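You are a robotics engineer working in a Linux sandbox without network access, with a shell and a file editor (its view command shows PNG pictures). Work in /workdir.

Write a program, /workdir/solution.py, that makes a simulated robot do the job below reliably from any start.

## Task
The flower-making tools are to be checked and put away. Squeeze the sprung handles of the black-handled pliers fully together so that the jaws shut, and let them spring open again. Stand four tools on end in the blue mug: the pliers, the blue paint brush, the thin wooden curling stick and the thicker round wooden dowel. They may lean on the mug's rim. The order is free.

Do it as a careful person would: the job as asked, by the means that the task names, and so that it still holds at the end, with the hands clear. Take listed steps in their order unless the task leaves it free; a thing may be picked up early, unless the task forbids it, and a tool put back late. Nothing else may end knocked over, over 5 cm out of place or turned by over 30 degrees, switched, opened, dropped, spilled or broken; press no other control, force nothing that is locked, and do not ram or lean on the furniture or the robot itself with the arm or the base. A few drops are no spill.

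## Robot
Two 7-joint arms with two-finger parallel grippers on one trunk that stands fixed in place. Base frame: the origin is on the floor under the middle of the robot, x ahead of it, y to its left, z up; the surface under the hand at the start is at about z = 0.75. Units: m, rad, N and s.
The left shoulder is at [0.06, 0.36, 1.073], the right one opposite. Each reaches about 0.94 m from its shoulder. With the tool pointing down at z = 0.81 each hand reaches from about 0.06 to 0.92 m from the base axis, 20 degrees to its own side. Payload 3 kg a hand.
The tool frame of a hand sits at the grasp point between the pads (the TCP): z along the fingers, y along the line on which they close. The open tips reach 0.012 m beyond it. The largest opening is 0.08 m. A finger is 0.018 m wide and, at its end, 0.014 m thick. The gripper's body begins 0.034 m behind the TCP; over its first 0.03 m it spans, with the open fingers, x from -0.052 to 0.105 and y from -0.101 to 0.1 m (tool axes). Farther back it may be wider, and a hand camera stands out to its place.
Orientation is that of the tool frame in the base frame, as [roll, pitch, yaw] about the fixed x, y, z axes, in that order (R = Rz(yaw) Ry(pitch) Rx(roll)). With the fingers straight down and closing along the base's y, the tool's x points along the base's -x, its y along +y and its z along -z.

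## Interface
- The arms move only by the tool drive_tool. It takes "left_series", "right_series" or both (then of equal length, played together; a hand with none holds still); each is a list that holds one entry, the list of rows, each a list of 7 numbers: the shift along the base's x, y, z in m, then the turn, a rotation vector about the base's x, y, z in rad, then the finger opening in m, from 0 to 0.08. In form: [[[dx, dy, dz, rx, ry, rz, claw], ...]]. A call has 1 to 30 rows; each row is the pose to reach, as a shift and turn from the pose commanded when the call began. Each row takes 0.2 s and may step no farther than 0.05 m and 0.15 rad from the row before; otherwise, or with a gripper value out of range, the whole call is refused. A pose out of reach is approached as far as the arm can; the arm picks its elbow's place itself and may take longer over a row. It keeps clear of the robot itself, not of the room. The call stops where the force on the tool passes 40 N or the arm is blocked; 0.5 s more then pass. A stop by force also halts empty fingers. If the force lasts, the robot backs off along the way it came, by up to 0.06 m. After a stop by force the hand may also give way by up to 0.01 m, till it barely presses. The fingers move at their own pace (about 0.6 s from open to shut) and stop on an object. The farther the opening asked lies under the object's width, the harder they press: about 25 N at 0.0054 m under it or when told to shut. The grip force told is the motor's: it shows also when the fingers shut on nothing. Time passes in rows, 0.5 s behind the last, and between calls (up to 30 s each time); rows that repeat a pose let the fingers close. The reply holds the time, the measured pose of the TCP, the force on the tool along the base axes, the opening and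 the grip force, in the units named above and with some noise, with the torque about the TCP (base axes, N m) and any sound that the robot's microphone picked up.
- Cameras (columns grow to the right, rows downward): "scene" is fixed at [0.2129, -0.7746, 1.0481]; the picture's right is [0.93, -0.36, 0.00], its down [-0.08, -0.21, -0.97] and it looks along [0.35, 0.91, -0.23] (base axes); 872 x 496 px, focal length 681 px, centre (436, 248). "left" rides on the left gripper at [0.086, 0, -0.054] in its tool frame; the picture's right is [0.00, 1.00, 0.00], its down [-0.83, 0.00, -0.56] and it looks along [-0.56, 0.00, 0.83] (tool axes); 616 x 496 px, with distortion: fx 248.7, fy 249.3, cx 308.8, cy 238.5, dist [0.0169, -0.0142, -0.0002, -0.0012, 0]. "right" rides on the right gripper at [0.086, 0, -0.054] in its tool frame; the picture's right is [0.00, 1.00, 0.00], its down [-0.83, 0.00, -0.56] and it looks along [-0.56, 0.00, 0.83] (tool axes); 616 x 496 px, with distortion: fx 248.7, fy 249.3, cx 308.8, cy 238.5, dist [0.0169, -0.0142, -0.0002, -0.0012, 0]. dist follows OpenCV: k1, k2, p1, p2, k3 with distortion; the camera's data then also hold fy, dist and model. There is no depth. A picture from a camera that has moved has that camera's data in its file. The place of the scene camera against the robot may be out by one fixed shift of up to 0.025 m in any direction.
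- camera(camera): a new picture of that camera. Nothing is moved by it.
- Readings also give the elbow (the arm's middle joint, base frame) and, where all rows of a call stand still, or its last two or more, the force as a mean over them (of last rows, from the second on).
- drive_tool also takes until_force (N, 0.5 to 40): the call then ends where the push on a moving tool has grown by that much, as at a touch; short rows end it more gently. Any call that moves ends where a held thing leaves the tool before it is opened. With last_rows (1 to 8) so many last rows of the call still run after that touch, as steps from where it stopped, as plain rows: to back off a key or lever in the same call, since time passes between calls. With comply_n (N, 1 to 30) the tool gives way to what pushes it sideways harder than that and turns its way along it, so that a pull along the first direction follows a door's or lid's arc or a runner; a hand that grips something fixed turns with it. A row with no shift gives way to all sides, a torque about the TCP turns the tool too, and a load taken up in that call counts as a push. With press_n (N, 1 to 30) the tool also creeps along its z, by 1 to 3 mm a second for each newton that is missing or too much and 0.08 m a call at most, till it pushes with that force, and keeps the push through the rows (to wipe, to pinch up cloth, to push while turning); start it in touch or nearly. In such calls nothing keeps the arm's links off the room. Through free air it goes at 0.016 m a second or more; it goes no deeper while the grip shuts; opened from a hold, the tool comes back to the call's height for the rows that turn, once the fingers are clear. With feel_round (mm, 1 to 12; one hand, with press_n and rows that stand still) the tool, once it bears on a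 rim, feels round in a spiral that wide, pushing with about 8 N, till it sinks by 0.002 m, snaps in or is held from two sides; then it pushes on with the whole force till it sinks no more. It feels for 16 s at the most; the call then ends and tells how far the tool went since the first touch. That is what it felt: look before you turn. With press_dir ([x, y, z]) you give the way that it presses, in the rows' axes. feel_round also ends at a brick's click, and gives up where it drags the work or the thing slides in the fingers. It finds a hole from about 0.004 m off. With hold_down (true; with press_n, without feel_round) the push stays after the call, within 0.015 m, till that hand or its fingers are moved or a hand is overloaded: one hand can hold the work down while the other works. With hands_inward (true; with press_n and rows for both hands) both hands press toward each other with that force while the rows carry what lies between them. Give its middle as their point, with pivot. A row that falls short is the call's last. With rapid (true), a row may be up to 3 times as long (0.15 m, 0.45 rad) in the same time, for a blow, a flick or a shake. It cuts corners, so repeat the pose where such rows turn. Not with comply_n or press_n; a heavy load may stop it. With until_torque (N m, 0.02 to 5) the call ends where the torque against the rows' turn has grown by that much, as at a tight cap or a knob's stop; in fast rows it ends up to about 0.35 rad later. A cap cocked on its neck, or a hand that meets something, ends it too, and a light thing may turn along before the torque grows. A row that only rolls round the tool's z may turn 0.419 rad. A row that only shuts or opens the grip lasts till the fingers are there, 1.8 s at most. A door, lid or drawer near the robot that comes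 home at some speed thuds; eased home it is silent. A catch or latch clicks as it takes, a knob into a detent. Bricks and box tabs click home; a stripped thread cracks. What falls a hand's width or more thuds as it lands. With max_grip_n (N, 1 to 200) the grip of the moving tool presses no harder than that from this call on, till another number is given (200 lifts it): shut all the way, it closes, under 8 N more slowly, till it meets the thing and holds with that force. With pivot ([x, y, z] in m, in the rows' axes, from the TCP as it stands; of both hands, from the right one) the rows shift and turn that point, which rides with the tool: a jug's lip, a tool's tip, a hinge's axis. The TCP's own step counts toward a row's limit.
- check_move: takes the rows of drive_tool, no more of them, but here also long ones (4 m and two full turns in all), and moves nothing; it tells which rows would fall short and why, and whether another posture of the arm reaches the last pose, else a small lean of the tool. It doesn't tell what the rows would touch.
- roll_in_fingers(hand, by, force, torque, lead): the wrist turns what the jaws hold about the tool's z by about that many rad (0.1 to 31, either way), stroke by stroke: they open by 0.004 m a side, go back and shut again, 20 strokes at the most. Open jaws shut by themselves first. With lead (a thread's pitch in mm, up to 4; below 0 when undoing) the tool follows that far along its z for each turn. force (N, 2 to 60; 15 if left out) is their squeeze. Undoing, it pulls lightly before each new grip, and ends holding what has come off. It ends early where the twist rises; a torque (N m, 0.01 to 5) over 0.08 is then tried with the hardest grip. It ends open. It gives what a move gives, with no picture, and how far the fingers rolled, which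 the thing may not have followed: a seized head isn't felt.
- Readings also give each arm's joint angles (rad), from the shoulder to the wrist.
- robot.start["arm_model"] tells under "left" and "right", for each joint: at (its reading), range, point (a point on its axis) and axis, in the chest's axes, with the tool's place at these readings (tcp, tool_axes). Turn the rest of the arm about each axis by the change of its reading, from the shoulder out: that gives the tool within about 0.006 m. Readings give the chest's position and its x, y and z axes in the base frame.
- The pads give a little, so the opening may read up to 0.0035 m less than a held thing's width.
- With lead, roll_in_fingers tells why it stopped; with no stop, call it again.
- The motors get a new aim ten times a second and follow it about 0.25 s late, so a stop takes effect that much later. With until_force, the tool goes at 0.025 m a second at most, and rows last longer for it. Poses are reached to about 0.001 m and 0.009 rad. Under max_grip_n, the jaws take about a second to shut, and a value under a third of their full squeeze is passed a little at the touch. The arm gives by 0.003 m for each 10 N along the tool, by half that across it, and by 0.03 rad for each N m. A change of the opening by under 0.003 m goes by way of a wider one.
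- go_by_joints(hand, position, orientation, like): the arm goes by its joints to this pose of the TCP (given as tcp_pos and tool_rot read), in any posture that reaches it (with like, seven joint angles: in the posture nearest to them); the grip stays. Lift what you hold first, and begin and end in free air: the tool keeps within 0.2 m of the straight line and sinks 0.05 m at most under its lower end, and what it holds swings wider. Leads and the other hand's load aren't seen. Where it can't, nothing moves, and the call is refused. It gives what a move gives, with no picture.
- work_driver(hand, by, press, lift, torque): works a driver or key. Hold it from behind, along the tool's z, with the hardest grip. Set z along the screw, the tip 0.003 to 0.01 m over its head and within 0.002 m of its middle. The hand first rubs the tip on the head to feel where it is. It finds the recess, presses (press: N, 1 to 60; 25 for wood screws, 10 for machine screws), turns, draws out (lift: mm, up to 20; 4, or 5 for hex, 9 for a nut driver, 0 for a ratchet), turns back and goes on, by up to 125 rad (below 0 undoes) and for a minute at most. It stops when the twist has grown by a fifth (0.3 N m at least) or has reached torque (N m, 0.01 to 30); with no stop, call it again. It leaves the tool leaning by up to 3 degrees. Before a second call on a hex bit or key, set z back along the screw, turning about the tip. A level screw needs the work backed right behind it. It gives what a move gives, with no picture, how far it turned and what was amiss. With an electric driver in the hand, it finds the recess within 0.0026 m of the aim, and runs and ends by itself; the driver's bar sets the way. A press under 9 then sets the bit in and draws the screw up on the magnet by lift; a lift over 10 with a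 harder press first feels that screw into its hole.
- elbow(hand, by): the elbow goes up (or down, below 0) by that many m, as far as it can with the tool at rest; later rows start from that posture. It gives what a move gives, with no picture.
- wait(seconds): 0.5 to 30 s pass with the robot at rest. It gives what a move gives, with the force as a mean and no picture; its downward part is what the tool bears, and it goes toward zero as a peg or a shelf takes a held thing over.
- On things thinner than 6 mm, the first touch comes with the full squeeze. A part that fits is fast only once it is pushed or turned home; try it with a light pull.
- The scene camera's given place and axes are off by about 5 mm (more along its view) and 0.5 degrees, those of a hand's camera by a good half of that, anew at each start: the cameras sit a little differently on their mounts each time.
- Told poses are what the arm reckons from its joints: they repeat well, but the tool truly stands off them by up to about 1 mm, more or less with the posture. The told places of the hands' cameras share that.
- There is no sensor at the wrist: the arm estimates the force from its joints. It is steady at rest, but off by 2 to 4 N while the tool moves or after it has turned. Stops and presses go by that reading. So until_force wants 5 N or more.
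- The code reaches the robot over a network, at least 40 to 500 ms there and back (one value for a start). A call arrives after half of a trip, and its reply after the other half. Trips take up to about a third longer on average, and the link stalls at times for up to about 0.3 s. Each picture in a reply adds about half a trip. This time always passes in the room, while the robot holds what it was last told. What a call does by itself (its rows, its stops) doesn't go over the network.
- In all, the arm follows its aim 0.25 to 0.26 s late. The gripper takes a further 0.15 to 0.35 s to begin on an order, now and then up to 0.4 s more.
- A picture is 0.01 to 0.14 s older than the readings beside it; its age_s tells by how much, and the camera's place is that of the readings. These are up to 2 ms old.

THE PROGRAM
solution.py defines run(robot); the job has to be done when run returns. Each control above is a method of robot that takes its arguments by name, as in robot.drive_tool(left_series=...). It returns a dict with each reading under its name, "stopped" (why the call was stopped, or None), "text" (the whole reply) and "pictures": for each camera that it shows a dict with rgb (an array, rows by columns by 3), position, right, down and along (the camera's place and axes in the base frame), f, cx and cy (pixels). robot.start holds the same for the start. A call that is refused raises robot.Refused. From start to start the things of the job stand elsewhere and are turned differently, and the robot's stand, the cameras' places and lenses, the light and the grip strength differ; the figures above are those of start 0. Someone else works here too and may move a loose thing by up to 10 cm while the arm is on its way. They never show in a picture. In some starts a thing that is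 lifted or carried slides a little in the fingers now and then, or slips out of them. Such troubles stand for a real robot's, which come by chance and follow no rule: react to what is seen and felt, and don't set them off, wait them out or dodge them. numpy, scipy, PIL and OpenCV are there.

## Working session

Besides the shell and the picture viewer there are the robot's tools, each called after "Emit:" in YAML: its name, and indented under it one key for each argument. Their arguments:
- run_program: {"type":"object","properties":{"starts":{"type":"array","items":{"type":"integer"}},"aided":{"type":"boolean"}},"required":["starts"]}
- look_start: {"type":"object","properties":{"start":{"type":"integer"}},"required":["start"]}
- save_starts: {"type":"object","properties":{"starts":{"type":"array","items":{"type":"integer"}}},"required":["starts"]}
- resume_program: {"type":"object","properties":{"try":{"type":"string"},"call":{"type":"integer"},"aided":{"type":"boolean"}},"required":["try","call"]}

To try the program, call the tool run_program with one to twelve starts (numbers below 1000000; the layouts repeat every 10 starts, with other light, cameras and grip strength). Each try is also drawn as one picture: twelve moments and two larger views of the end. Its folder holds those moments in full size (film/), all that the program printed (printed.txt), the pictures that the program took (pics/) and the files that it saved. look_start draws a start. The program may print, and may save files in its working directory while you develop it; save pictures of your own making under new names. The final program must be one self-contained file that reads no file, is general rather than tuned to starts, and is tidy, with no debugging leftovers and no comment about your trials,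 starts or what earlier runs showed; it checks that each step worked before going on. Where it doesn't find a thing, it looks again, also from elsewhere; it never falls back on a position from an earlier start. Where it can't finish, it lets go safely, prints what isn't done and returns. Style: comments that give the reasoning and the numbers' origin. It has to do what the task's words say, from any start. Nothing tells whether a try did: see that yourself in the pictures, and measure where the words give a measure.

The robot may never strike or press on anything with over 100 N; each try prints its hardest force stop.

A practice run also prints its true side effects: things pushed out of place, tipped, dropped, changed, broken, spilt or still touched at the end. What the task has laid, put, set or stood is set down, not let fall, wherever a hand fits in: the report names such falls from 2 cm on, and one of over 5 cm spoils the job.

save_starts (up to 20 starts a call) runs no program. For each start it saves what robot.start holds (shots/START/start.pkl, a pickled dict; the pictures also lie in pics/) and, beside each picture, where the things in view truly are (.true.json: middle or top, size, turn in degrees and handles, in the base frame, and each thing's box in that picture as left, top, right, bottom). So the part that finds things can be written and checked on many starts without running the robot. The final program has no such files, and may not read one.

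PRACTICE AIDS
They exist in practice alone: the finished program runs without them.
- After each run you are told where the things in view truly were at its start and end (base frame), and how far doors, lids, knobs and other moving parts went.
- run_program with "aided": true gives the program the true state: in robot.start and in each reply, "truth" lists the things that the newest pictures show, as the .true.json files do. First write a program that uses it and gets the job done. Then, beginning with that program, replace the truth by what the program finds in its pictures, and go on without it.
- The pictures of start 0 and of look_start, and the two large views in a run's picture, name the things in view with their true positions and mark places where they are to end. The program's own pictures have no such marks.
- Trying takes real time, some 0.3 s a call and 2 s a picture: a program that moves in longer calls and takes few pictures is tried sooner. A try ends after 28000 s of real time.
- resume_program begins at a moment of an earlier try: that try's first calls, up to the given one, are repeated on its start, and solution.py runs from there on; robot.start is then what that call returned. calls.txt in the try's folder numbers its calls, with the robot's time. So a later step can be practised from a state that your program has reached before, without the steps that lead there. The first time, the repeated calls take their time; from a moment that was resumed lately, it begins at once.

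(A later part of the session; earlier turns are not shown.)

Emit:
run_program:
  starts: [30,31,32,33,34,35,36,37,38,39]

```text
start 30: the program ran to its end; ended at 279 s after 193 calls; force stops 0; side effects: none; picture: runs/016_start30/film.png
truly, at the start (base frame, m): pliers handle middle [0.611, 0.247, 0.754], turned to -0.0 degrees (shut 0.0, open 14.0); black-handled pliers middle [0.59, 0.263, 0.755], turned 76.0 degrees; spare mug top [0.634, -0.104, 0.757], turned -100.0 degrees; blue paint brush middle [0.458, 0.16, 0.754], turned -109.0 degrees; wooden curling stick middle [0.477, 0.458, 0.754], turned 111.0 degrees; long wooden dowel middle [0.587, -0.306, 0.755], turned -1.0 degrees; blue mug middle [0.631, -0.122, 0.797], turned -100.0 degrees; black wax crayon middle [0.749, -0.075, 0.757], turned 13.0 degrees; grey backing card middle [0.74, 0.35, 0.75], turned 174.0 degrees; pale pink crepe paper scrap middle [0.795, -0.155, 0.751], its own corners [[0.823, -0.148, 0.75], [0.788, -0.13, 0.75], [0.762, -0.163, 0.75], [0.807, -0.179, 0.75]], 100% lying open; pale pink crepe paper scrap middle [0.781, 0.004, 0.752], its own corners [[0.801, 0.028, 0.752], [0.779, 0.048, 0.754], [0.755, -0.026, 0.75], [0.793, -0.032, 0.751]], 100% lying open; glue nozzle cap middle [0.825, -0.266, 0.862], turned -105.0 degrees; masking tape middle [0.75, 0.18, 0.762], turned -180.0 degrees; lilac crepe paper swatch middle [0.804, -0.199, 0.75], its own corners [[0.838, -0.181, 0.75], [0.776, -0.18, 0.75], [0.773, -0.214, 0.75], [0.829, -0.223, 0.75]], 100% lying open; purple pastel pan middle [0.83, -0.088, 0.756], turned -180.0 degrees; number 3 glue bottle middle [0.825, -0.266, 0.796], turned -105.0 degrees
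truly, at the end (base frame, m): pliers handle middle [0.647, -0.121, 0.829], turned to -0.0 degrees (shut 0.0, open 14.0); black-handled pliers middle [0.625, -0.115, 0.817], turned 65.0 degrees; spare mug top [0.634, -0.104, 0.757], turned -100.0 degrees; blue paint brush middle [0.658, -0.113, 0.828], turned -82.0 degrees; wooden curling stick middle [0.612, -0.111, 0.838], turned 80.0 degrees; long wooden dowel middle [0.661, -0.106, 0.836], turned -55.0 degrees; crimper crank middle [0.559, -0.765, 0.893], turned to 0.0 degrees (shut 0.0, open 360.0); blue bottle vase middle [0.73, -0.5, 0.823], turned -180.0 degrees; kraft card strip middle [0.69, -0.73, 0.75], turned -174.0 degrees; cream colour test card middle [0.75, 0.62, 0.75], turned -176.0 degrees
truly, parts that move: pliers handle turns from 0 (shut) to 14 (open) degrees: -0 at the start, -0 to 14 on the way, -0 at the end; crimper crank turns from 0 (shut) to 360 (open) degrees: 0 at the start, 0 to 0 on the way, 0 at the end; crimper rear roller turns from 0 (shut) to 360 (open) degrees: 0 at the start, 0 to 0 on the way, 0 at the end
Putting away the pliers.
Putting away the paint brush.
Putting away the wooden stick or dowel.
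Putting away the wooden stick or dowel.
All four tools stand in the mug.

start 31: the program ran to its end; ended at 418 s after 256 calls; force stops 0; side effects: none; picture: runs/016_start31/film.png
truly, at the start (base frame, m): pliers handle middle [0.639, -0.131, 0.754], turned to -0.0 degrees (shut 0.0, open 14.0); black-handled pliers middle [0.619, -0.114, 0.755], turned 73.0 degrees; spare mug top [0.442, -0.127, 0.757], turned -36.0 degrees; blue paint brush middle [0.581, 0.213, 0.754], turned -17.0 degrees; wooden curling stick middle [0.441, 0.347, 0.754], turned 69.0 degrees; long wooden dowel middle [0.598, -0.527, 0.755], turned 27.0 degrees; blue bottle vase middle [0.73, -0.5, 0.823], turned 180.0 degrees; glue nozzle cap middle [0.825, -0.267, 0.862], turned -105.0 degrees; blue mug middle [0.457, -0.138, 0.797], turned -36.0 degrees; masking tape middle [0.75, 0.18, 0.762], turned 180.0 degrees; number 3 glue bottle middle [0.825, -0.267, 0.796], turned -105.0 degrees; pale pink crepe paper scrap middle [0.781, 0.004, 0.752], its own corners [[0.801, 0.027, 0.752], [0.779, 0.048, 0.754], [0.755, -0.026, 0.75], [0.793, -0.033, 0.751]], 100% lying open; black wax crayon middle [0.749, -0.076, 0.757], turned 13.0 degrees; pale pink crepe paper scrap middle [0.815, 0.088, 0.753], its own corners [[0.838, 0.096, 0.75], [0.807, 0.121, 0.753], [0.793, 0.079, 0.762], [0.822, 0.056, 0.75]], 100% lying open; plywood table sign middle [0.863, 0.068, 0.835], turned 83.0 degrees; grey backing card middle [0.74, 0.35, 0.75], turned 174.0 degrees
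truly, at the end (base frame, m): pliers handle middle [0.43, -0.11, 0.829], turned to -0.0 degrees (shut 0.0, open 14.0); black-handled pliers middle [0.452, -0.12, 0.816], turned -122.0 degrees; spare mug top [0.442, -0.127, 0.757], turned -36.0 degrees; blue paint brush middle [0.453, -0.131, 0.817], turned 4.0 degrees; wooden curling stick middle [0.434, -0.149, 0.829], turned 112.0 degrees; long wooden dowel middle [0.446, -0.114, 0.841], turned -58.0 degrees; crimper crank middle [0.559, -0.765, 0.893], turned to 0.0 degrees (shut 0.0, open 360.0); blue bottle vase middle [0.73, -0.5, 0.823], turned 180.0 degrees; kraft card strip middle [0.69, -0.73, 0.75], turned -174.0 degrees; cream colour test card middle [0.75, 0.62, 0.75], turned -176.0 degrees
truly, parts that move: pliers handle turns from 0 (shut) to 14 (open) degrees: -0 at the start, -0 to 14 on the way, -0 at the end; crimper crank turns from 0 (shut) to 360 (open) degrees: 0 at the start, 0 to 0 on the way, 0 at the end; crimper rear roller turns from 0 (shut) to 360 (open) degrees: 0 at the start, 0 to 0 on the way, 0 at the end
Putting away the pliers.
Putting away the paint brush.
Putting away the wooden stick or dowel.
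Putting away the wooden stick or dowel.
All four tools stand in the mug.

start 32: the program ran to its end; ended at 302 s after 202 calls; force stops 0; side effects: none; picture: runs/016_start32/film.png
truly, at the start (base frame, m): pliers handle middle [0.517, 0.126, 0.754], turned to -0.0 degrees (shut 0.0, open 14.0); black-handled pliers middle [0.491, 0.129, 0.755], turned 106.0 degrees; spare mug top [0.688, -0.205, 0.757], turned -90.0 degrees; blue paint brush middle [0.521, 0.349, 0.754], turned -174.0 degrees; wooden curling stick middle [0.608, 0.14, 0.754], turned -51.0 degrees; long wooden dowel middle [0.52, -0.435, 0.755], turned 149.0 degrees; blue mug middle [0.688, -0.223, 0.797], turned -90.0 degrees; glue nozzle cap middle [0.825, -0.266, 0.862], turned -105.0 degrees; number 3 glue bottle middle [0.825, -0.266, 0.796], turned -105.0 degrees; lilac crepe paper swatch middle [0.804, -0.199, 0.75], its own corners [[0.838, -0.181, 0.75], [0.776, -0.18, 0.75], [0.773, -0.214, 0.75], [0.829, -0.223, 0.75]], 100% lying open; blue bottle vase middle [0.73, -0.5, 0.823], turned -180.0 degrees; pale pink crepe paper scrap middle [0.795, -0.155, 0.751], its own corners [[0.823, -0.148, 0.75], [0.788, -0.13, 0.75], [0.762, -0.163, 0.75], [0.807, -0.179, 0.75]], 100% lying open; black wax crayon middle [0.749, -0.075, 0.757], turned 13.0 degrees; grey backing card middle [0.74, 0.35, 0.75], turned 174.0 degrees; warm grey pastel stick middle [0.912, -0.258, 0.778], turned 178.0 degrees; white pastel stick middle [0.913, -0.307, 0.778], turned 179.0 degrees
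truly, at the end (base frame, m): pliers handle middle [0.704, -0.213, 0.827], turned to -0.0 degrees (shut 0.0, open 14.0); black-handled pliers middle [0.68, -0.214, 0.816], turned 96.0 degrees; spare mug top [0.688, -0.205, 0.757], turned -90.0 degrees; blue paint brush middle [0.714, -0.204, 0.826], turned -49.0 degrees; wooden curling stick middle [0.693, -0.21, 0.837], turned -100.0 degrees; long wooden dowel middle [0.687, -0.183, 0.832], turned -122.0 degrees; crimper crank middle [0.559, -0.765, 0.893], turned to 0.0 degrees (shut 0.0, open 360.0); blue bottle vase middle [0.73, -0.5, 0.823], turned -180.0 degrees; kraft card strip middle [0.69, -0.73, 0.75], turned -174.0 degrees; cream colour test card middle [0.75, 0.62, 0.75], turned -176.0 degrees
truly, parts that move: pliers handle turns from 0 (shut) to 14 (open) degrees: -0 at the start, -0 to 14 on the way, -0 at the end; crimper crank turns from 0 (shut) to 360 (open) degrees: 0 at the start, 0 to 0 on the way, 0 at the end; crimper rear roller turns from 0 (shut) to 360 (open) degrees: 0 at the start, 0 to 0 on the way, 0 at the end
Putting away the pliers.
Putting away the paint brush.
Putting away the wooden stick or dowel.
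Putting away the wooden stick or dowel.
All four tools stand in the mug.

start 33: the program ran to its end; ended at 369 s after 186 calls; force stops 0; side effects: none; picture: runs/016_start33/film.png
truly, at the start (base frame, m): pliers handle middle [0.412, -0.09, 0.754], turned to -0.0 degrees (shut 0.0, open 14.0); black-handled pliers middle [0.388, -0.079, 0.755], turned 88.0 degrees; spare mug top [0.63, -0.344, 0.757], turned -47.0 degrees; blue paint brush middle [0.419, 0.132, 0.754], turned 51.0 degrees; wooden curling stick middle [0.467, 0.305, 0.754], turned -7.0 degrees; long wooden dowel middle [0.494, -0.417, 0.755], turned 43.0 degrees; blue mug middle [0.642, -0.357, 0.797], turned -47.0 degrees; glue nozzle cap middle [0.775, -0.316, 0.862], turned -105.0 degrees; masking tape middle [0.7, 0.13, 0.762], turned -180.0 degrees; number 3 glue bottle middle [0.775, -0.316, 0.796], turned -105.0 degrees; grey backing card middle [0.69, 0.3, 0.75], turned 174.0 degrees; glue nozzle cap middle [0.88, 0.172, 0.862], turned 172.0 degrees; blue bottle vase middle [0.68, -0.55, 0.823], turned -180.0 degrees; plywood table sign middle [0.813, 0.018, 0.835], turned 83.0 degrees; lilac crepe paper swatch middle [0.754, -0.249, 0.75], its own corners [[0.788, -0.231, 0.75], [0.726, -0.23, 0.75], [0.723, -0.264, 0.75], [0.779, -0.273, 0.75]], 100% lying open; black crepe paper piece middle [0.795, 0.107, 0.751], its own corners [[0.822, 0.118, 0.755], [0.782, 0.129, 0.751], [0.769, 0.098, 0.755], [0.806, 0.082, 0.751]], 100% lying open
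truly, at the end (base frame, m): pliers handle middle [0.646, -0.34, 0.825], turned to -0.0 degrees (shut 0.0, open 14.0); black-handled pliers middle [0.626, -0.353, 0.814], turned 129.0 degrees; spare mug top [0.63, -0.344, 0.757], turned -46.0 degrees; blue paint brush middle [0.624, -0.328, 0.819], turned 60.0 degrees; wooden curling stick middle [0.645, -0.342, 0.834], turned -107.0 degrees; long wooden dowel middle [0.609, -0.363, 0.838], turned 102.0 degrees; crimper crank middle [0.509, -0.815, 0.893], turned to 0.0 degrees (shut 0.0, open 360.0); crimper rear roller middle [0.523, -0.845, 0.885], turned to 0.0 degrees (shut 0.0, open 360.0); blue bottle vase middle [0.68, -0.55, 0.823], turned -180.0 degrees; cream colour test card middle [0.7, 0.57, 0.75], turned -176.0 degrees; kraft card strip middle [0.64, -0.78, 0.75], turned -174.0 degrees; blue mug middle [0.642, -0.357, 0.797], turned -46.0 degrees; white card flower centre middle [0.74, 0.66, 0.75], turned -180.0 degrees
truly, parts that move: pliers handle turns from 0 (shut) to 14 (open) degrees: -0 at the start, -0 to 14 on the way, -0 at the end; crimper crank turns from 0 (shut) to 360 (open) degrees: 0 at the start, 0 to 0 on the way, 0 at the end; crimper rear roller turns from 0 (shut) to 360 (open) degrees: 0 at the start, 0 to 0 on the way, 0 at the end
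Putting away the pliers.
Putting away the paint brush.
Putting away the wooden stick or dowel.
Putting away the wooden stick or dowel.
All four tools stand in the mug.

start 34: the program ran to its end; ended at 307 s after 180 calls; force stops 0; side effects: none; picture: runs/016_start34/film.png
truly, at the start (base frame, m): pliers handle middle [0.549, 0.025, 0.754], turned to -0.0 degrees (shut 0.0, open 14.0); black-handled pliers middle [0.564, 0.003, 0.755], turned -122.0 degrees; spare mug top [0.566, -0.128, 0.757], turned 4.0 degrees; blue paint brush middle [0.625, 0.276, 0.754], turned -128.0 degrees; wooden curling stick middle [0.626, 0.493, 0.754], turned 8.0 degrees; long wooden dowel middle [0.595, -0.36, 0.755], turned -144.0 degrees; blue mug middle [0.584, -0.127, 0.797], turned 4.0 degrees; glue nozzle cap middle [0.825, -0.266, 0.862], turned -105.0 degrees; black wax crayon middle [0.749, -0.075, 0.757], turned 13.0 degrees; pale pink crepe paper scrap middle [0.795, -0.155, 0.751], its own corners [[0.823, -0.148, 0.75], [0.788, -0.13, 0.75], [0.762, -0.163, 0.75], [0.807, -0.179, 0.75]], 100% lying open; number 3 glue bottle middle [0.825, -0.266, 0.796], turned -105.0 degrees; lilac crepe paper swatch middle [0.804, -0.199, 0.75], its own corners [[0.838, -0.181, 0.75], [0.776, -0.18, 0.75], [0.773, -0.214, 0.75], [0.829, -0.223, 0.75]], 100% lying open; grey backing card middle [0.74, 0.35, 0.75], turned 174.0 degrees; masking tape middle [0.75, 0.18, 0.762], turned -180.0 degrees; purple pastel pan middle [0.83, -0.088, 0.756], turned -180.0 degrees; pale pink crepe paper scrap middle [0.781, 0.004, 0.752], its own corners [[0.801, 0.028, 0.752], [0.779, 0.048, 0.754], [0.755, -0.026, 0.75], [0.793, -0.032, 0.751]], 100% lying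 open
truly, at the end (base frame, m): pliers handle middle [0.578, -0.142, 0.827], turned to -0.0 degrees (shut 0.0, open 14.0); black-handled pliers middle [0.556, -0.133, 0.815], turned 68.0 degrees; spare mug top [0.566, -0.128, 0.757], turned 5.0 degrees; blue paint brush middle [0.591, -0.141, 0.828], turned -68.0 degrees; wooden curling stick middle [0.575, -0.143, 0.836], turned 17.0 degrees; long wooden dowel middle [0.587, -0.121, 0.831], turned 167.0 degrees; crimper crank middle [0.559, -0.765, 0.893], turned to 0.0 degrees (shut 0.0, open 360.0); blue bottle vase middle [0.73, -0.5, 0.823], turned -180.0 degrees; kraft card strip middle [0.69, -0.73, 0.75], turned -174.0 degrees; cream colour test card middle [0.75, 0.62, 0.75], turned -176.0 degrees
truly, parts that move: pliers handle turns from 0 (shut) to 14 (open) degrees: -0 at the start, -0 to 14 on the way, -0 at the end; crimper crank turns from 0 (shut) to 360 (open) degrees: 0 at the start, 0 to 0 on the way, 0 at the end; crimper rear roller turns from 0 (shut) to 360 (open) degrees: 0 at the start, 0 to 0 on the way, 0 at the end
Putting away the pliers.
Putting away the paint brush.
Putting away the wooden stick or dowel.
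Putting away the wooden stick or dowel.
All four tools stand in the mug.

start 35: the program ran to its end; ended at 385 s after 238 calls; force stops 0; side effects: none; picture: runs/016_start35/film.png
truly, at the start (base frame, m): pliers handle middle [0.531, 0.041, 0.754], turned to -0.0 degrees (shut 0.0, open 14.0); black-handled pliers middle [0.558, 0.042, 0.755], turned -65.0 degrees; spare mug top [0.454, -0.218, 0.757], turned 104.0 degrees; blue paint brush middle [0.609, 0.203, 0.754], turned -64.0 degrees; wooden curling stick middle [0.584, 0.507, 0.754], turned 115.0 degrees; long wooden dowel middle [0.77, -0.354, 0.755], turned 161.0 degrees; blue mug middle [0.45, -0.201, 0.797], turned 104.0 degrees; glue nozzle cap middle [0.825, -0.217, 0.862], turned -105.0 degrees; grey backing card middle [0.74, 0.4, 0.75], turned 174.0 degrees; black wax crayon middle [0.749, -0.026, 0.757], turned 13.0 degrees; masking tape middle [0.75, 0.23, 0.762], turned 180.0 degrees; number 3 glue bottle middle [0.825, -0.217, 0.796], turned -105.0 degrees; pale pink crepe paper scrap middle [0.795, -0.105, 0.751], its own corners [[0.823, -0.098, 0.75], [0.788, -0.081, 0.75], [0.762, -0.114, 0.75], [0.807, -0.129, 0.75]], 100% lying open; lilac crepe paper swatch middle [0.804, -0.15, 0.75], its own corners [[0.837, -0.131, 0.75], [0.776, -0.131, 0.75], [0.773, -0.164, 0.75], [0.829, -0.173, 0.75]], 100% lying open; purple pastel pan middle [0.83, -0.038, 0.756], turned 180.0 degrees; blue bottle vase middle [0.73, -0.45, 0.823], turned 180.0 degrees
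truly, at the end (base frame, m): pliers handle middle [0.461, -0.237, 0.829], turned to -0.0 degrees (shut 0.0, open 14.0); black-handled pliers middle [0.441, -0.225, 0.817], turned 54.0 degrees; spare mug top [0.454, -0.218, 0.757], turned 104.0 degrees; blue paint brush middle [0.476, -0.235, 0.827], turned -88.0 degrees; wooden curling stick middle [0.452, -0.226, 0.833], turned 114.0 degrees; long wooden dowel middle [0.475, -0.225, 0.831], turned -49.0 degrees; crimper crank middle [0.559, -0.715, 0.893], turned to 0.0 degrees (shut 0.0, open 360.0); kraft card strip middle [0.69, -0.68, 0.75], turned -174.0 degrees; blue bottle vase middle [0.73, -0.45, 0.823], turned 180.0 degrees
truly, parts that move: pliers handle turns from 0 (shut) to 14 (open) degrees: -0 at the start, -0 to 14 on the way, -0 at the end; crimper crank turns from 0 (shut) to 360 (open) degrees: 0 at the start, 0 to 0 on the way, 0 at the end; crimper rear roller turns from 0 (shut) to 360 (open) degrees: 0 at the start, 0 to 0 on the way, 0 at the end
Putting away the pliers.
Putting away the paint brush.
Putting away the wooden stick or dowel.
Putting away the wooden stick or dowel.
All four tools stand in the mug.

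start 36: the program ran to its end; ended at 400 s after 208 calls; force stops 0; side effects: none; picture: runs/016_start36/film.png
truly, at the start (base frame, m): pliers handle middle [0.597, 0.229, 0.754], turned to -0.0 degrees (shut 0.0, open 14.0); black-handled pliers middle [0.602, 0.203, 0.755], turned -145.0 degrees; spare mug top [0.617, 0.076, 0.757], turned -94.0 degrees; blue paint brush middle [0.487, -0.019, 0.754], turned 42.0 degrees; wooden curling stick middle [0.415, 0.269, 0.754], turned -95.0 degrees; long wooden dowel middle [0.641, -0.359, 0.755], turned 105.0 degrees; grey backing card middle [0.74, 0.4, 0.75], turned 174.0 degrees; masking tape middle [0.75, 0.23, 0.762], turned 180.0 degrees; glue nozzle cap middle [0.825, -0.217, 0.862], turned -105.0 degrees; blue mug middle [0.616, 0.058, 0.797], turned -94.0 degrees; number 3 glue bottle middle [0.825, -0.217, 0.796], turned -105.0 degrees; black wax crayon middle [0.749, -0.026, 0.757], turned 13.0 degrees; pale pink crepe paper scrap middle [0.795, -0.105, 0.751], its own corners [[0.823, -0.098, 0.75], [0.788, -0.081, 0.75], [0.762, -0.114, 0.75], [0.807, -0.129, 0.75]], 100% lying open; lilac crepe paper swatch middle [0.804, -0.15, 0.75], its own corners [[0.837, -0.131, 0.75], [0.776, -0.131, 0.75], [0.773, -0.164, 0.75], [0.829, -0.173, 0.75]], 100% lying open; glue nozzle cap middle [0.93, 0.272, 0.862], turned 172.0 degrees; black crepe paper piece middle [0.845, 0.206, 0.751], its own corners [[0.872, 0.218, 0.755], [0.832, 0.229, 0.751], [0.819, 0.197, 0.755], [0.856, 0.182, 0.751]], 100% lying open
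truly, at the end (base frame, m): pliers handle middle [0.631, 0.059, 0.829], turned to -0.0 degrees (shut 0.0, open 14.0); black-handled pliers middle [0.607, 0.062, 0.818], turned 78.0 degrees; spare mug top [0.617, 0.076, 0.757], turned -94.0 degrees; blue paint brush middle [0.598, 0.069, 0.828], turned -90.0 degrees; wooden curling stick middle [0.63, 0.067, 0.833], turned -91.0 degrees; long wooden dowel middle [0.599, 0.082, 0.83], turned 172.0 degrees; crimper crank middle [0.559, -0.715, 0.893], turned to 0.0 degrees (shut 0.0, open 360.0); kraft card strip middle [0.69, -0.68, 0.75], turned -174.0 degrees; blue bottle vase middle [0.73, -0.45, 0.823], turned 180.0 degrees
truly, parts that move: pliers handle turns from 0 (shut) to 14 (open) degrees: -0 at the start, -0 to 14 on the way, -0 at the end; crimper crank turns from 0 (shut) to 360 (open) degrees: 0 at the start, 0 to 0 on the way, 0 at the end; crimper rear roller turns from 0 (shut) to 360 (open) degrees: 0 at the start, 0 to 0 on the way, 0 at the end
Putting away the pliers.
Putting away the paint brush.
Putting away the wooden stick or dowel.
Putting away the wooden stick or dowel.
All four tools stand in the mug.

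start 37: the program ran to its end; ended at 284 s after 183 calls; force stops 0; side effects: none; picture: runs/016_start37/film.png
truly, at the start (base frame, m): pliers handle middle [0.539, 0.157, 0.754], turned to -0.0 degrees (shut 0.0, open 14.0); black-handled pliers middle [0.532, 0.131, 0.755], turned -171.0 degrees; spare mug top [0.425, -0.212, 0.757], turned -54.0 degrees; blue paint brush middle [0.568, 0.256, 0.754], turned 113.0 degrees; wooden curling stick middle [0.518, 0.407, 0.754], turned 128.0 degrees; long wooden dowel middle [0.487, -0.117, 0.755], turned 176.0 degrees; blue mug middle [0.435, -0.227, 0.797], turned -54.0 degrees; black wax crayon middle [0.699, -0.026, 0.757], turned 13.0 degrees; glue nozzle cap middle [0.775, -0.217, 0.862], turned -105.0 degrees; pale pink crepe paper scrap middle [0.745, -0.105, 0.751], its own corners [[0.773, -0.098, 0.75], [0.738, -0.081, 0.75], [0.712, -0.114, 0.75], [0.757, -0.129, 0.75]], 100% lying open; grey backing card middle [0.69, 0.4, 0.75], turned 174.0 degrees; pale pink crepe paper scrap middle [0.731, 0.054, 0.752], its own corners [[0.751, 0.077, 0.752], [0.729, 0.098, 0.754], [0.705, 0.024, 0.75], [0.743, 0.017, 0.751]], 100% lying open; masking tape middle [0.7, 0.23, 0.762], turned 180.0 degrees; lilac crepe paper swatch middle [0.754, -0.15, 0.75], its own corners [[0.787, -0.131, 0.75], [0.726, -0.131, 0.75], [0.723, -0.164, 0.75], [0.779, -0.173, 0.75]], 100% lying open; number 3 glue bottle middle [0.775, -0.217, 0.796], turned -105.0 degrees; purple pastel pan middle [0.78, -0.038, 0.756], turned 180.0 degrees
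truly, at the end (base frame, m): pliers handle middle [0.434, -0.225, 0.825], turned to 0.8 degrees (shut 0.0, open 14.0); black-handled pliers middle [0.41, -0.219, 0.817], turned 97.0 degrees; spare mug top [0.425, -0.212, 0.757], turned -54.0 degrees; blue paint brush middle [0.437, -0.214, 0.818], turned -37.0 degrees; wooden curling stick middle [0.406, -0.217, 0.838], turned 110.0 degrees; long wooden dowel middle [0.451, -0.213, 0.835], turned 130.0 degrees; crimper crank middle [0.509, -0.715, 0.893], turned to 0.0 degrees (shut 0.0, open 360.0); kraft card strip middle [0.64, -0.68, 0.75], turned -174.0 degrees; blue bottle vase middle [0.68, -0.45, 0.823], turned 180.0 degrees; cream colour test card middle [0.7, 0.67, 0.75], turned -176.0 degrees; rubber stamp middle [0.68, 0.83, 0.787], turned 180.0 degrees
truly, parts that move: pliers handle turns from 0 (shut) to 14 (open) degrees: -0 at the start, -0 to 14 on the way, 0.8 at the end; crimper crank turns from 0 (shut) to 360 (open) degrees: 0 at the start, 0 to 0 on the way, 0 at the end; crimper rear roller turns from 0 (shut) to 360 (open) degrees: 0 at the start, 0 to 0 on the way, 0 at the end
Putting away the pliers.
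Putting away the paint brush.
Putting away the wooden stick or dowel.
Putting away the wooden stick or dowel.
All four tools stand in the mug.

start 38: the program ran to its end; ended at 374 s after 215 calls; force stops 0; side effects: none; picture: runs/016_start38/film.png
truly, at the start (base frame, m): pliers handle middle [0.566, -0.186, 0.754], turned to -0.0 degrees (shut 0.0, open 14.0); black-handled pliers middle [0.539, -0.185, 0.755], turned 113.0 degrees; spare mug top [0.696, -0.036, 0.757], turned 27.0 degrees; blue paint brush middle [0.639, 0.131, 0.754], turned -95.0 degrees; wooden curling stick middle [0.539, 0.242, 0.754], turned 131.0 degrees; long wooden dowel middle [0.706, -0.303, 0.755], turned -163.0 degrees; blue mug middle [0.712, -0.028, 0.797], turned 27.0 degrees; masking tape middle [0.8, 0.13, 0.762], turned 180.0 degrees; glue nozzle cap middle [0.875, -0.317, 0.862], turned -105.0 degrees; grey backing card middle [0.79, 0.3, 0.75], turned 174.0 degrees; black wax crayon middle [0.799, -0.126, 0.757], turned 13.0 degrees; number 3 glue bottle middle [0.875, -0.317, 0.796], turned -105.0 degrees; pale pink crepe paper scrap middle [0.845, -0.205, 0.751], its own corners [[0.873, -0.198, 0.75], [0.838, -0.181, 0.75], [0.812, -0.214, 0.75], [0.857, -0.229, 0.75]], 100% lying open; lilac crepe paper swatch middle [0.854, -0.25, 0.75], its own corners [[0.887, -0.231, 0.75], [0.826, -0.231, 0.75], [0.823, -0.264, 0.75], [0.879, -0.273, 0.75]], 100% lying open; blue bottle vase middle [0.78, -0.55, 0.823], turned 180.0 degrees; pale pink crepe paper scrap middle [0.865, 0.038, 0.753], its own corners [[0.888, 0.046, 0.75], [0.857, 0.071, 0.753], [0.843, 0.029, 0.762], [0.872, 0.006, 0.75]], 100% lying open
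truly, at the end (base frame, m): pliers handle middle [0.683, -0.027, 0.823], turned to 0.1 degrees (shut 0.0, open 14.0); black-handled pliers middle [0.705, -0.039, 0.813], turned -110.0 degrees; spare mug top [0.696, -0.036, 0.757], turned 27.0 degrees; blue paint brush middle [0.694, -0.055, 0.82], turned -152.0 degrees; wooden curling stick middle [0.699, -0.04, 0.834], turned 110.0 degrees; long wooden dowel middle [0.712, -0.025, 0.84], turned -47.0 degrees; crimper crank middle [0.609, -0.815, 0.893], turned to 0.0 degrees (shut 0.0, open 360.0); blue bottle vase middle [0.78, -0.55, 0.823], turned 180.0 degrees
truly, parts that move: pliers handle turns from 0 (shut) to 14 (open) degrees: -0 at the start, -0 to 14 on the way, 0.1 at the end; crimper crank turns from 0 (shut) to 360 (open) degrees: 0 at the start, 0 to 0 on the way, 0 at the end; crimper rear roller turns from 0 (shut) to 360 (open) degrees: 0 at the start, 0 to 0 on the way, 0 at the end
Putting away the pliers.
Putting away the paint brush.
Putting away the wooden stick or dowel.
Putting away the wooden stick or dowel.
All four tools stand in the mug.

start 39: the program ran to its end; ended at 363 s after 208 calls; force stops 0; side effects: none; picture: runs/016_start39/film.png
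truly, at the start (base frame, m): pliers handle middle [0.52, -0.126, 0.754], turned to -0.0 degrees (shut 0.0, open 14.0); black-handled pliers middle [0.523, -0.152, 0.755], turned -149.0 degrees; spare mug top [0.676, 0.002, 0.757], turned 107.0 degrees; blue paint brush middle [0.477, 0.17, 0.754], turned -115.0 degrees; wooden curling stick middle [0.647, 0.495, 0.754], turned -22.0 degrees; long wooden dowel middle [0.864, -0.4, 0.755], turned 101.0 degrees; blue mug middle [0.671, 0.019, 0.797], turned 107.0 degrees; masking tape middle [0.8, 0.18, 0.762], turned 180.0 degrees; glue nozzle cap middle [0.875, -0.267, 0.862], turned -105.0 degrees; grey backing card middle [0.79, 0.35, 0.75], turned 174.0 degrees; blue bottle vase middle [0.78, -0.5, 0.823], turned 180.0 degrees; black wax crayon middle [0.799, -0.076, 0.757], turned 13.0 degrees; number 3 glue bottle middle [0.875, -0.267, 0.796], turned -105.0 degrees; pale pink crepe paper scrap middle [0.845, -0.155, 0.751], its own corners [[0.873, -0.148, 0.75], [0.838, -0.131, 0.75], [0.812, -0.164, 0.75], [0.857, -0.179, 0.75]], 100% lying open; lilac crepe paper swatch middle [0.854, -0.2, 0.75], its own corners [[0.887, -0.181, 0.75], [0.826, -0.181, 0.75], [0.823, -0.214, 0.75], [0.879, -0.223, 0.75]], 100% lying open
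truly, at the end (base frame, m): pliers handle middle [0.691, -0.013, 0.829], turned to -0.0 degrees (shut 0.0, open 14.0); black-handled pliers middle [0.668, -0.01, 0.817], turned 74.0 degrees; spare mug top [0.676, 0.002, 0.757], turned 107.0 degrees; blue paint brush middle [0.694, -0.004, 0.828], turned -94.0 degrees; wooden curling stick middle [0.656, -0.008, 0.838], turned -91.0 degrees; long wooden dowel middle [0.651, 0.003, 0.834], turned -163.0 degrees; crimper crank middle [0.609, -0.765, 0.893], turned to 0.0 degrees (shut 0.0, open 360.0); blue bottle vase middle [0.78, -0.5, 0.823], turned 180.0 degrees
truly, parts that move: pliers handle turns from 0 (shut) to 14 (open) degrees: -0 at the start, -0 to 14 on the way, -0 at the end; crimper crank turns from 0 (shut) to 360 (open) degrees: 0 at the start, 0 to 0 on the way, 0 at the end; crimper rear roller turns from 0 (shut) to 360 (open) degrees: 0 at the start, 0 to 0 on the way, 0 at the end
Putting away the pliers.
Putting away the paint brush.
Putting away the wooden stick or dowel.
Putting away the wooden stick or dowel.
All four tools stand in the mug.
```

```bash
cd /workdir && ls && ls src && wc -l src/* && cat build.sh && cat src/a_head.py src/b_view.py
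```

```text
brief.py
build.sh
calib.pkl
calib.py
ed.py
exp1.py
feas.py
inj_slip.py
ins.py
mont.py
off.py
pics
plan.py
runs
shots
solution.py
src
src_012
start0
summ.py
tops.py
tr.sh
vis.py
a_head.py
b_view.py
c_tools.py
d_mug.py
e_hold.py
f_arm.py
g_plan.py
h_job.py
z_debug.py
  104 src/a_head.py
  166 src/b_view.py
  104 src/c_tools.py
  213 src/d_mug.py
   82 src/e_hold.py
  182 src/f_arm.py
  151 src/g_plan.py
  283 src/h_job.py
   49 src/z_debug.py
 1334 total
#!/bin/bash
cd /workdir
if [ "$1" = final ]; then cat src/[a-y]_*.py > solution.py; else cat src/[a-z]_*.py > solution.py; fi
python3 -c "import ast;ast.parse(open('solution.py').read())" && wc -l solution.py
"""Check the pliers and stand the four flower-making tools in the blue mug.

Both hand cameras sweep the table. That gives the places of the tools and the mug, and a map of
heights that the hands keep clear of. Each tool is then gripped near its upper end, measured in
the hand, turned upright and lowered to a free spot of the mug's floor. A tool that no hand can
take straight to the mug is first laid down where one can.

A hand's pose is [x, y, z, yaw, pitch, roll]. With all angles zero the fingers point down and the
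camera is on the robot's side; a positive pitch swings the fingers toward the camera's side.
Units are m, rad and N. Sizes and colours of things are measured in rectified camera pictures.
"""
import contextlib
import functools
import itertools
from dataclasses import dataclass, field, replace

import cv2
import numpy as np
from scipy import ndimage
from scipy.spatial.transform import Rotation

DEG = np.pi / 180
TABLE = 0.75                    # as given; the last millimetres are felt for at each grip
SHOULDER = np.array([0.06, 0.36, 1.073])      # the left one
UP = np.array([0, 0, 1.0, 0, 0, 0])
BREAK = np.full((1, 3), np.nan)       # parts the strokes of an outline

RIM = TABLE + 0.095             # the mug's rim, floor and radii
MUG_FLOOR = TABLE + 0.007
MUG_INNER, MUG_OUTER, MUG_HANDLE = 0.0355, 0.039, 0.077
LEAN = 10 * DEG                 # a tool that is let go like this sinks to the rim off the hand

CELL = 0.002                    # about one pixel of the sweep's pictures
VOXEL = 0.01                    # the grain of the map of obstacles
MAP_LOW, MAP_HIGH = np.array([0.26, -0.9]), np.array([1.06, 0.9])     # all that a hand reaches


class Trouble(Exception):
    """A step did not work; the text tells what was seen or felt."""


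def heading(angle):
    """Unit vectors in the table's plane."""
    return np.stack([np.cos(angle), np.sin(angle)], -1)


def wrap(angle):
    return (angle + np.pi) % (2 * np.pi) - np.pi


def ramp(value, zero, one):
    """A soft threshold that runs from 0 at `zero` to 1 at `one`."""
    return np.clip((value - zero) / (one - zero), 0, 1)


def lattice(*axes):
    """All combinations of the axes' values, one to a row."""
    return np.stack(np.meshgrid(*axes, indexing="ij"), -1).reshape(-1, len(axes))


def at_height(xy, z):
    xy = np.asarray(xy)
    return np.concatenate([xy, np.broadcast_to(z, xy.shape[:-1])[..., None]], -1)


def pick(image, pixels, outside=np.nan):
    """Bilinear samples of an image at any array of (column, row)."""
    flat = np.asarray(pixels, np.float32).reshape(-1, 2)
    block = np.pad(flat, ((0, -len(flat) % 1024), (0, 0))).reshape(-1, 1024, 2)
    values = cv2.remap(image, block, None, cv2.INTER_LINEAR, borderValue=(outside,) * 4)
    values = values.reshape(-1, *image.shape[2:])[:len(flat)]
    return values.reshape(pixels.shape[:-1] + image.shape[2:])


def disc(radius, cell):
    return cv2.getStructuringElement(cv2.MORPH_ELLIPSE, (2 * round(radius / cell) + 1,) * 2)


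def climb(score, start, steps, rounds=4):
    """Maximise a vectorised score on ever finer lattices; gives the best point and its score."""
    offsets = lattice(*[np.arange(-2, 3) * step for step in steps])
    for level in range(rounds):
        trials = start + offsets / 2 ** level
        scores = score(trials)
        start = trials[np.argmax(scores)]
    return start, float(scores.max())


def from_shoulders(xy):
    """Distance from the nearer shoulder; a hand that points down reaches 0.8, a tilted one 0.93."""
    return np.linalg.norm(np.abs(xy) - SHOULDER[:2], axis=-1)


def rotation(pose):
    """The tool frame's orientation at a pose, or at rows of poses."""
    return Rotation.from_euler("ZXY", pose[..., [3, 5, 4]] + [0, 0, np.pi])


def placed(pose, points):
    """Points of the tool frame in the base frame, at a pose or at each of several."""
    origin = pose[:3] if pose.ndim == 1 else pose[:, None, :3]
    return origin + np.asarray(points) @ rotation(pose).inv().as_matrix()


# ---------------------------------------------------------------------------------- pictures

class View:
    """A hand camera's picture, with its colours taken relative to the table's.

    The three channels are log green ("light"), log red/green ("red") and log blue/green ("blue").
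    With the table's own values taken off, exposure and colour cast drop out.
    """

    def __init__(self, picture, pose, gap, mount_error):
        self.picture, self.pose, self.gap = picture, pose.copy(), gap
        self.axes = np.column_stack([picture[name] for name in ("right", "down", "along")])
        self.origin = picture["position"] + self.axes @ mount_error
        self.smooth = cv2.GaussianBlur(picture["rgb"].astype(np.float32), (0, 0), 0.6)
        red, green, blue = cv2.split(np.log(self.smooth + 4))
        self.colours = cv2.merge([green, red - green, blue - green])
        hand = self.own_hand()
        yellow = (green - blue > 0.3) & (red > green - 0.05) & (green > np.log(60)) & ~hand
        self.colours -= np.median(self.colours[yellow if yellow.any() else ~hand], axis=0)
        self.scenery = np.where(hand[..., None], np.nan, self.colours).astype(np.float32)

    def project(self, points):
        """Pixels of base-frame points; those behind or far beside the lens land off the picture."""
        local = (points - self.origin) @ self.axes
        depth = np.maximum(local[..., 2], 1e-3)
        x, y = local[..., 0] / depth, local[..., 1] / depth
        k1, k2, p1, p2, k3 = self.picture["dist"]
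        xc, yc = np.clip(x, -2, 2), np.clip(y, -2, 2)
        r2 = np.minimum(xc * xc + yc * yc, 3.5)       # farther out the polynomial folds back
        radial = 1 + r2 * (k1 + r2 * (k2 + r2 * k3))
        u = x * radial + 2 * p1 * xc * yc + p2 * (r2 + 2 * xc * xc)
        v = y * radial + 2 * p2 * xc * yc + p1 * (r2 + 2 * yc * yc)
        return np.stack([self.picture["cx"] + self.picture["f"] * u,
                         self.picture["cy"] + self.picture["fy"] * v], -1)

    def own_hand(self):
        """Mask of the two fingers (pad and shank) and the gripper's body."""
        half = self.gap / 2
        boxes = [((-0.022, 0.022), (-0.11, -0.05, 0, 0.05, 0.11), (-0.05, -0.035))]
        for side in (-1, 1):
            boxes.append(((-0.010, 0.010), side * (half + np.r_[-0.001, 0.016]), (-0.010, 0.013)))
            boxes.append(((-0.012, 0.012), side * (half + np.r_[0.005, 0.028]), (-0.036, -0.008)))
        mask = np.zeros(self.picture["rgb"].shape[:2], np.uint8)
        for box in boxes:
            corners = self.project(placed(self.pose, lattice(*box))).astype(np.int32)
            cv2.fillConvexPoly(mask, cv2.convexHull(corners), 1)
        return cv2.dilate(mask, np.ones((5, 5), np.uint8)) > 0

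    def sample(self, points):
        """Colours seen toward base-frame points; NaN where the hand or the frame hides them."""
        return pick(self.scenery, self.project(points))

    def edges(self):
        """Products of the colour slopes (xx, xy, yy), scaled to a trace of 1 on any clear edge."""
        red, green, blue = cv2.split(self.smooth)
        mixed = cv2.merge([green, 3 * (red - green), 2 * (green - blue)])    # hues vary the less
        dx, dy = (cv2.Sobel(mixed, -1, *order, scale=1 / 8) for order in ((1, 0), (0, 1)))
        tensor = cv2.GaussianBlur(np.stack([dx * dx, dx * dy, dy * dy], -1).sum(2), (0, 0), 1.0)
        trace = tensor[..., 0] + tensor[..., 2]
        grain = 1 + 2 * np.median(trace)
        return tensor / (cv2.dilate(trace, np.ones((5, 5), np.uint8)) + grain)[..., None]

    def outline_score(self, outlines):
        """Pixels of each outline that follow an edge, less a charge for those that don't.

        Outlines are runs of base-frame points; a NaN point parts one stroke from the next.
        """
        pixels = np.nan_to_num(self.project(outlines), nan=-1e4).astype(np.float32)
        u, v = np.moveaxis(np.diff(pixels, axis=-2), -1, 0)
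        middles = (pixels[..., 1:, :] + pixels[..., :-1, :]) / 2
        xx, xy, yy = np.moveaxis(pick(self.edges, middles), -1, 0)
        length = np.hypot(u, v) + 1e-3
        lengthwise = (xx * u * u + 2 * xy * u * v + yy * v * v) / length ** 2
        return np.nansum(length * (np.clip(xx + yy - 4 * lengthwise, 0, 1) - 0.3), -1)


def find_mount_error(pictures):
    """How far a hand camera sits from its told place, in its own axes, from its wide-open pads.

    The brightest value of each pixel over several pictures leaves only the black pads dark. The
    corner of each pad's top and inner edge then shows where the camera is: a camera in its told
    place has these corners at x = -0.04 and 0.04, y = 0.031, z = 0.1056.
    """
    def edge(profile):
        level = (np.median(profile[:6]) + np.median(profile[-8:])) / 2
        i = max(1, np.argmax(profile > level))
        return i - (profile[i] - level) / max(profile[i] - profile[i - 1], 1e-3)

    first = pictures[0]
    lens = np.array([[first["f"], 0, first["cx"]], [0, first["fy"], first["cy"]], [0, 0, 1]])
    bright = np.max([cv2.GaussianBlur(p["rgb"].max(2).astype(np.float32), (0, 0), 0.8)
                     for p in pictures], 0)
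    coarse = cv2.blur(bright, (31, 51))               # a pad's size in the picture
    corners = []
    for side in (-1, 1):
        u, v, _ = (lens @ [side * 0.475, 0.41, 1]).astype(int)       # toward the pad's middle
        du, dv = cv2.minMaxLoc(coarse[v - 35:v + 35, u - 40:u + 40])[2]
        u, v = u + du - 40, v + dv - 35
        inward = u - 8 * side
        corners.append([u - side * edge(bright[v - 25:v + 5, u:u - 45 * side:-side].min(0)),
                        v - edge(bright[v:v - 55:-1, inward - 3:inward + 4].mean(1))])
    rays = cv2.undistortPoints(np.array(corners, float)[:, None], lens,
                               np.array(first["dist"], float))[:, 0]
    seen = np.r_[rays.mean(0), 1] * 0.08 / (rays[1, 0] - rays[0, 0])
    error = np.array([0, 0.031, 0.1056]) - seen
    credible = np.all(np.abs(error) < [0.012, 0.012, 0.025])     # four times the stated scatter
    return error if credible else np.zeros(3)


class Grid:
    """Square cells over a part of the table; rows run along x and columns along y."""

    def __init__(self, low, high, cell):
        self.low, self.cell = np.asarray(low), cell
        self.xy = np.stack(np.meshgrid(*[np.arange(a, b, cell) for a, b in zip(low, high)],
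                                       indexing="ij"), -1)

    def read(self, image, xy, outside=0.0):
        return pick(image, ((xy - self.low) / self.cell)[..., ::-1], outside)


def woody(colours):
    """True for the table and bare wood, lit or shaded."""
    light, red, blue = np.moveaxis(colours, -1, 0)
    return (light > -0.9) & (np.abs(red) < 0.11) & (np.abs(blue) < 0.27)


def blueness(colours):
    """Blue minus red is 0 on the table, 0.5 on grey and 0.9 or more on the mug's glaze."""
    return ramp(colours[..., 2] - colours[..., 1], 0.6, 0.95)


def greyness(colours):
    return ramp(np.abs(colours[..., 2] - colours[..., 1] - 0.5), 0.25, 0.12)


class TableTop:
    """What lies flat on the table, seen from straight above and pieced together from views."""

    def __init__(self, views, grid):
        self.grid = grid
        total = np.zeros(grid.xy.shape[:2] + (3,), np.float32)
        weight = np.zeros(grid.xy.shape[:2], np.float32)
        points = at_height(grid.xy, TABLE + 0.004)        # the height of a lying tool's axis
        for view in views:
            colours = view.sample(points)
            # Patches wider than any tool are other things, or tall ones that hide the table.
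            wide = cv2.morphologyEx((~woody(colours)).astype(np.uint8), cv2.MORPH_OPEN,
                                    disc(0.015, grid.cell))
            usable = (cv2.dilate(wide, disc(0.003, grid.cell)) == 0) & np.isfinite(colours[..., 0])
            share = usable / np.sum((points - view.origin) ** 2, -1) ** 4      # near is sharp
            total += np.nan_to_num(colours) * share[..., None]
            weight += share
        colours = total / np.where(weight > 0, weight, np.nan)[..., None]
        light, red, blue = np.moveaxis(np.nan_to_num(colours), -1, 0)
        self.bare = ndimage.binary_erosion(woody(colours)).astype(np.float32)
        # In the "tan" mix of the two hues shadows cancel, and the rods' wood stands out from the
        # table's. Blurring each cue by a quarter of its thing's width puts a peak on the middle.
        cues = {"tan": (self.bare * (blue + 2.5 * red) / 0.08, 0.0013),
                "blue": (ramp(blue - red, 0.3, 1.5) * ramp(blue, 0.3, 0.6), 0.0015),
                "black": (ramp(light, -0.3, -1.3) * ramp(blue, 0, 0.2), 0.002),
                "steel": (ramp(blue, 0.05, 0.3), 0.003)}
        self.cues = {name: cv2.GaussianBlur(cue, (0, 0), blur / grid.cell)
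                     for name, (cue, blur) in cues.items()}
```

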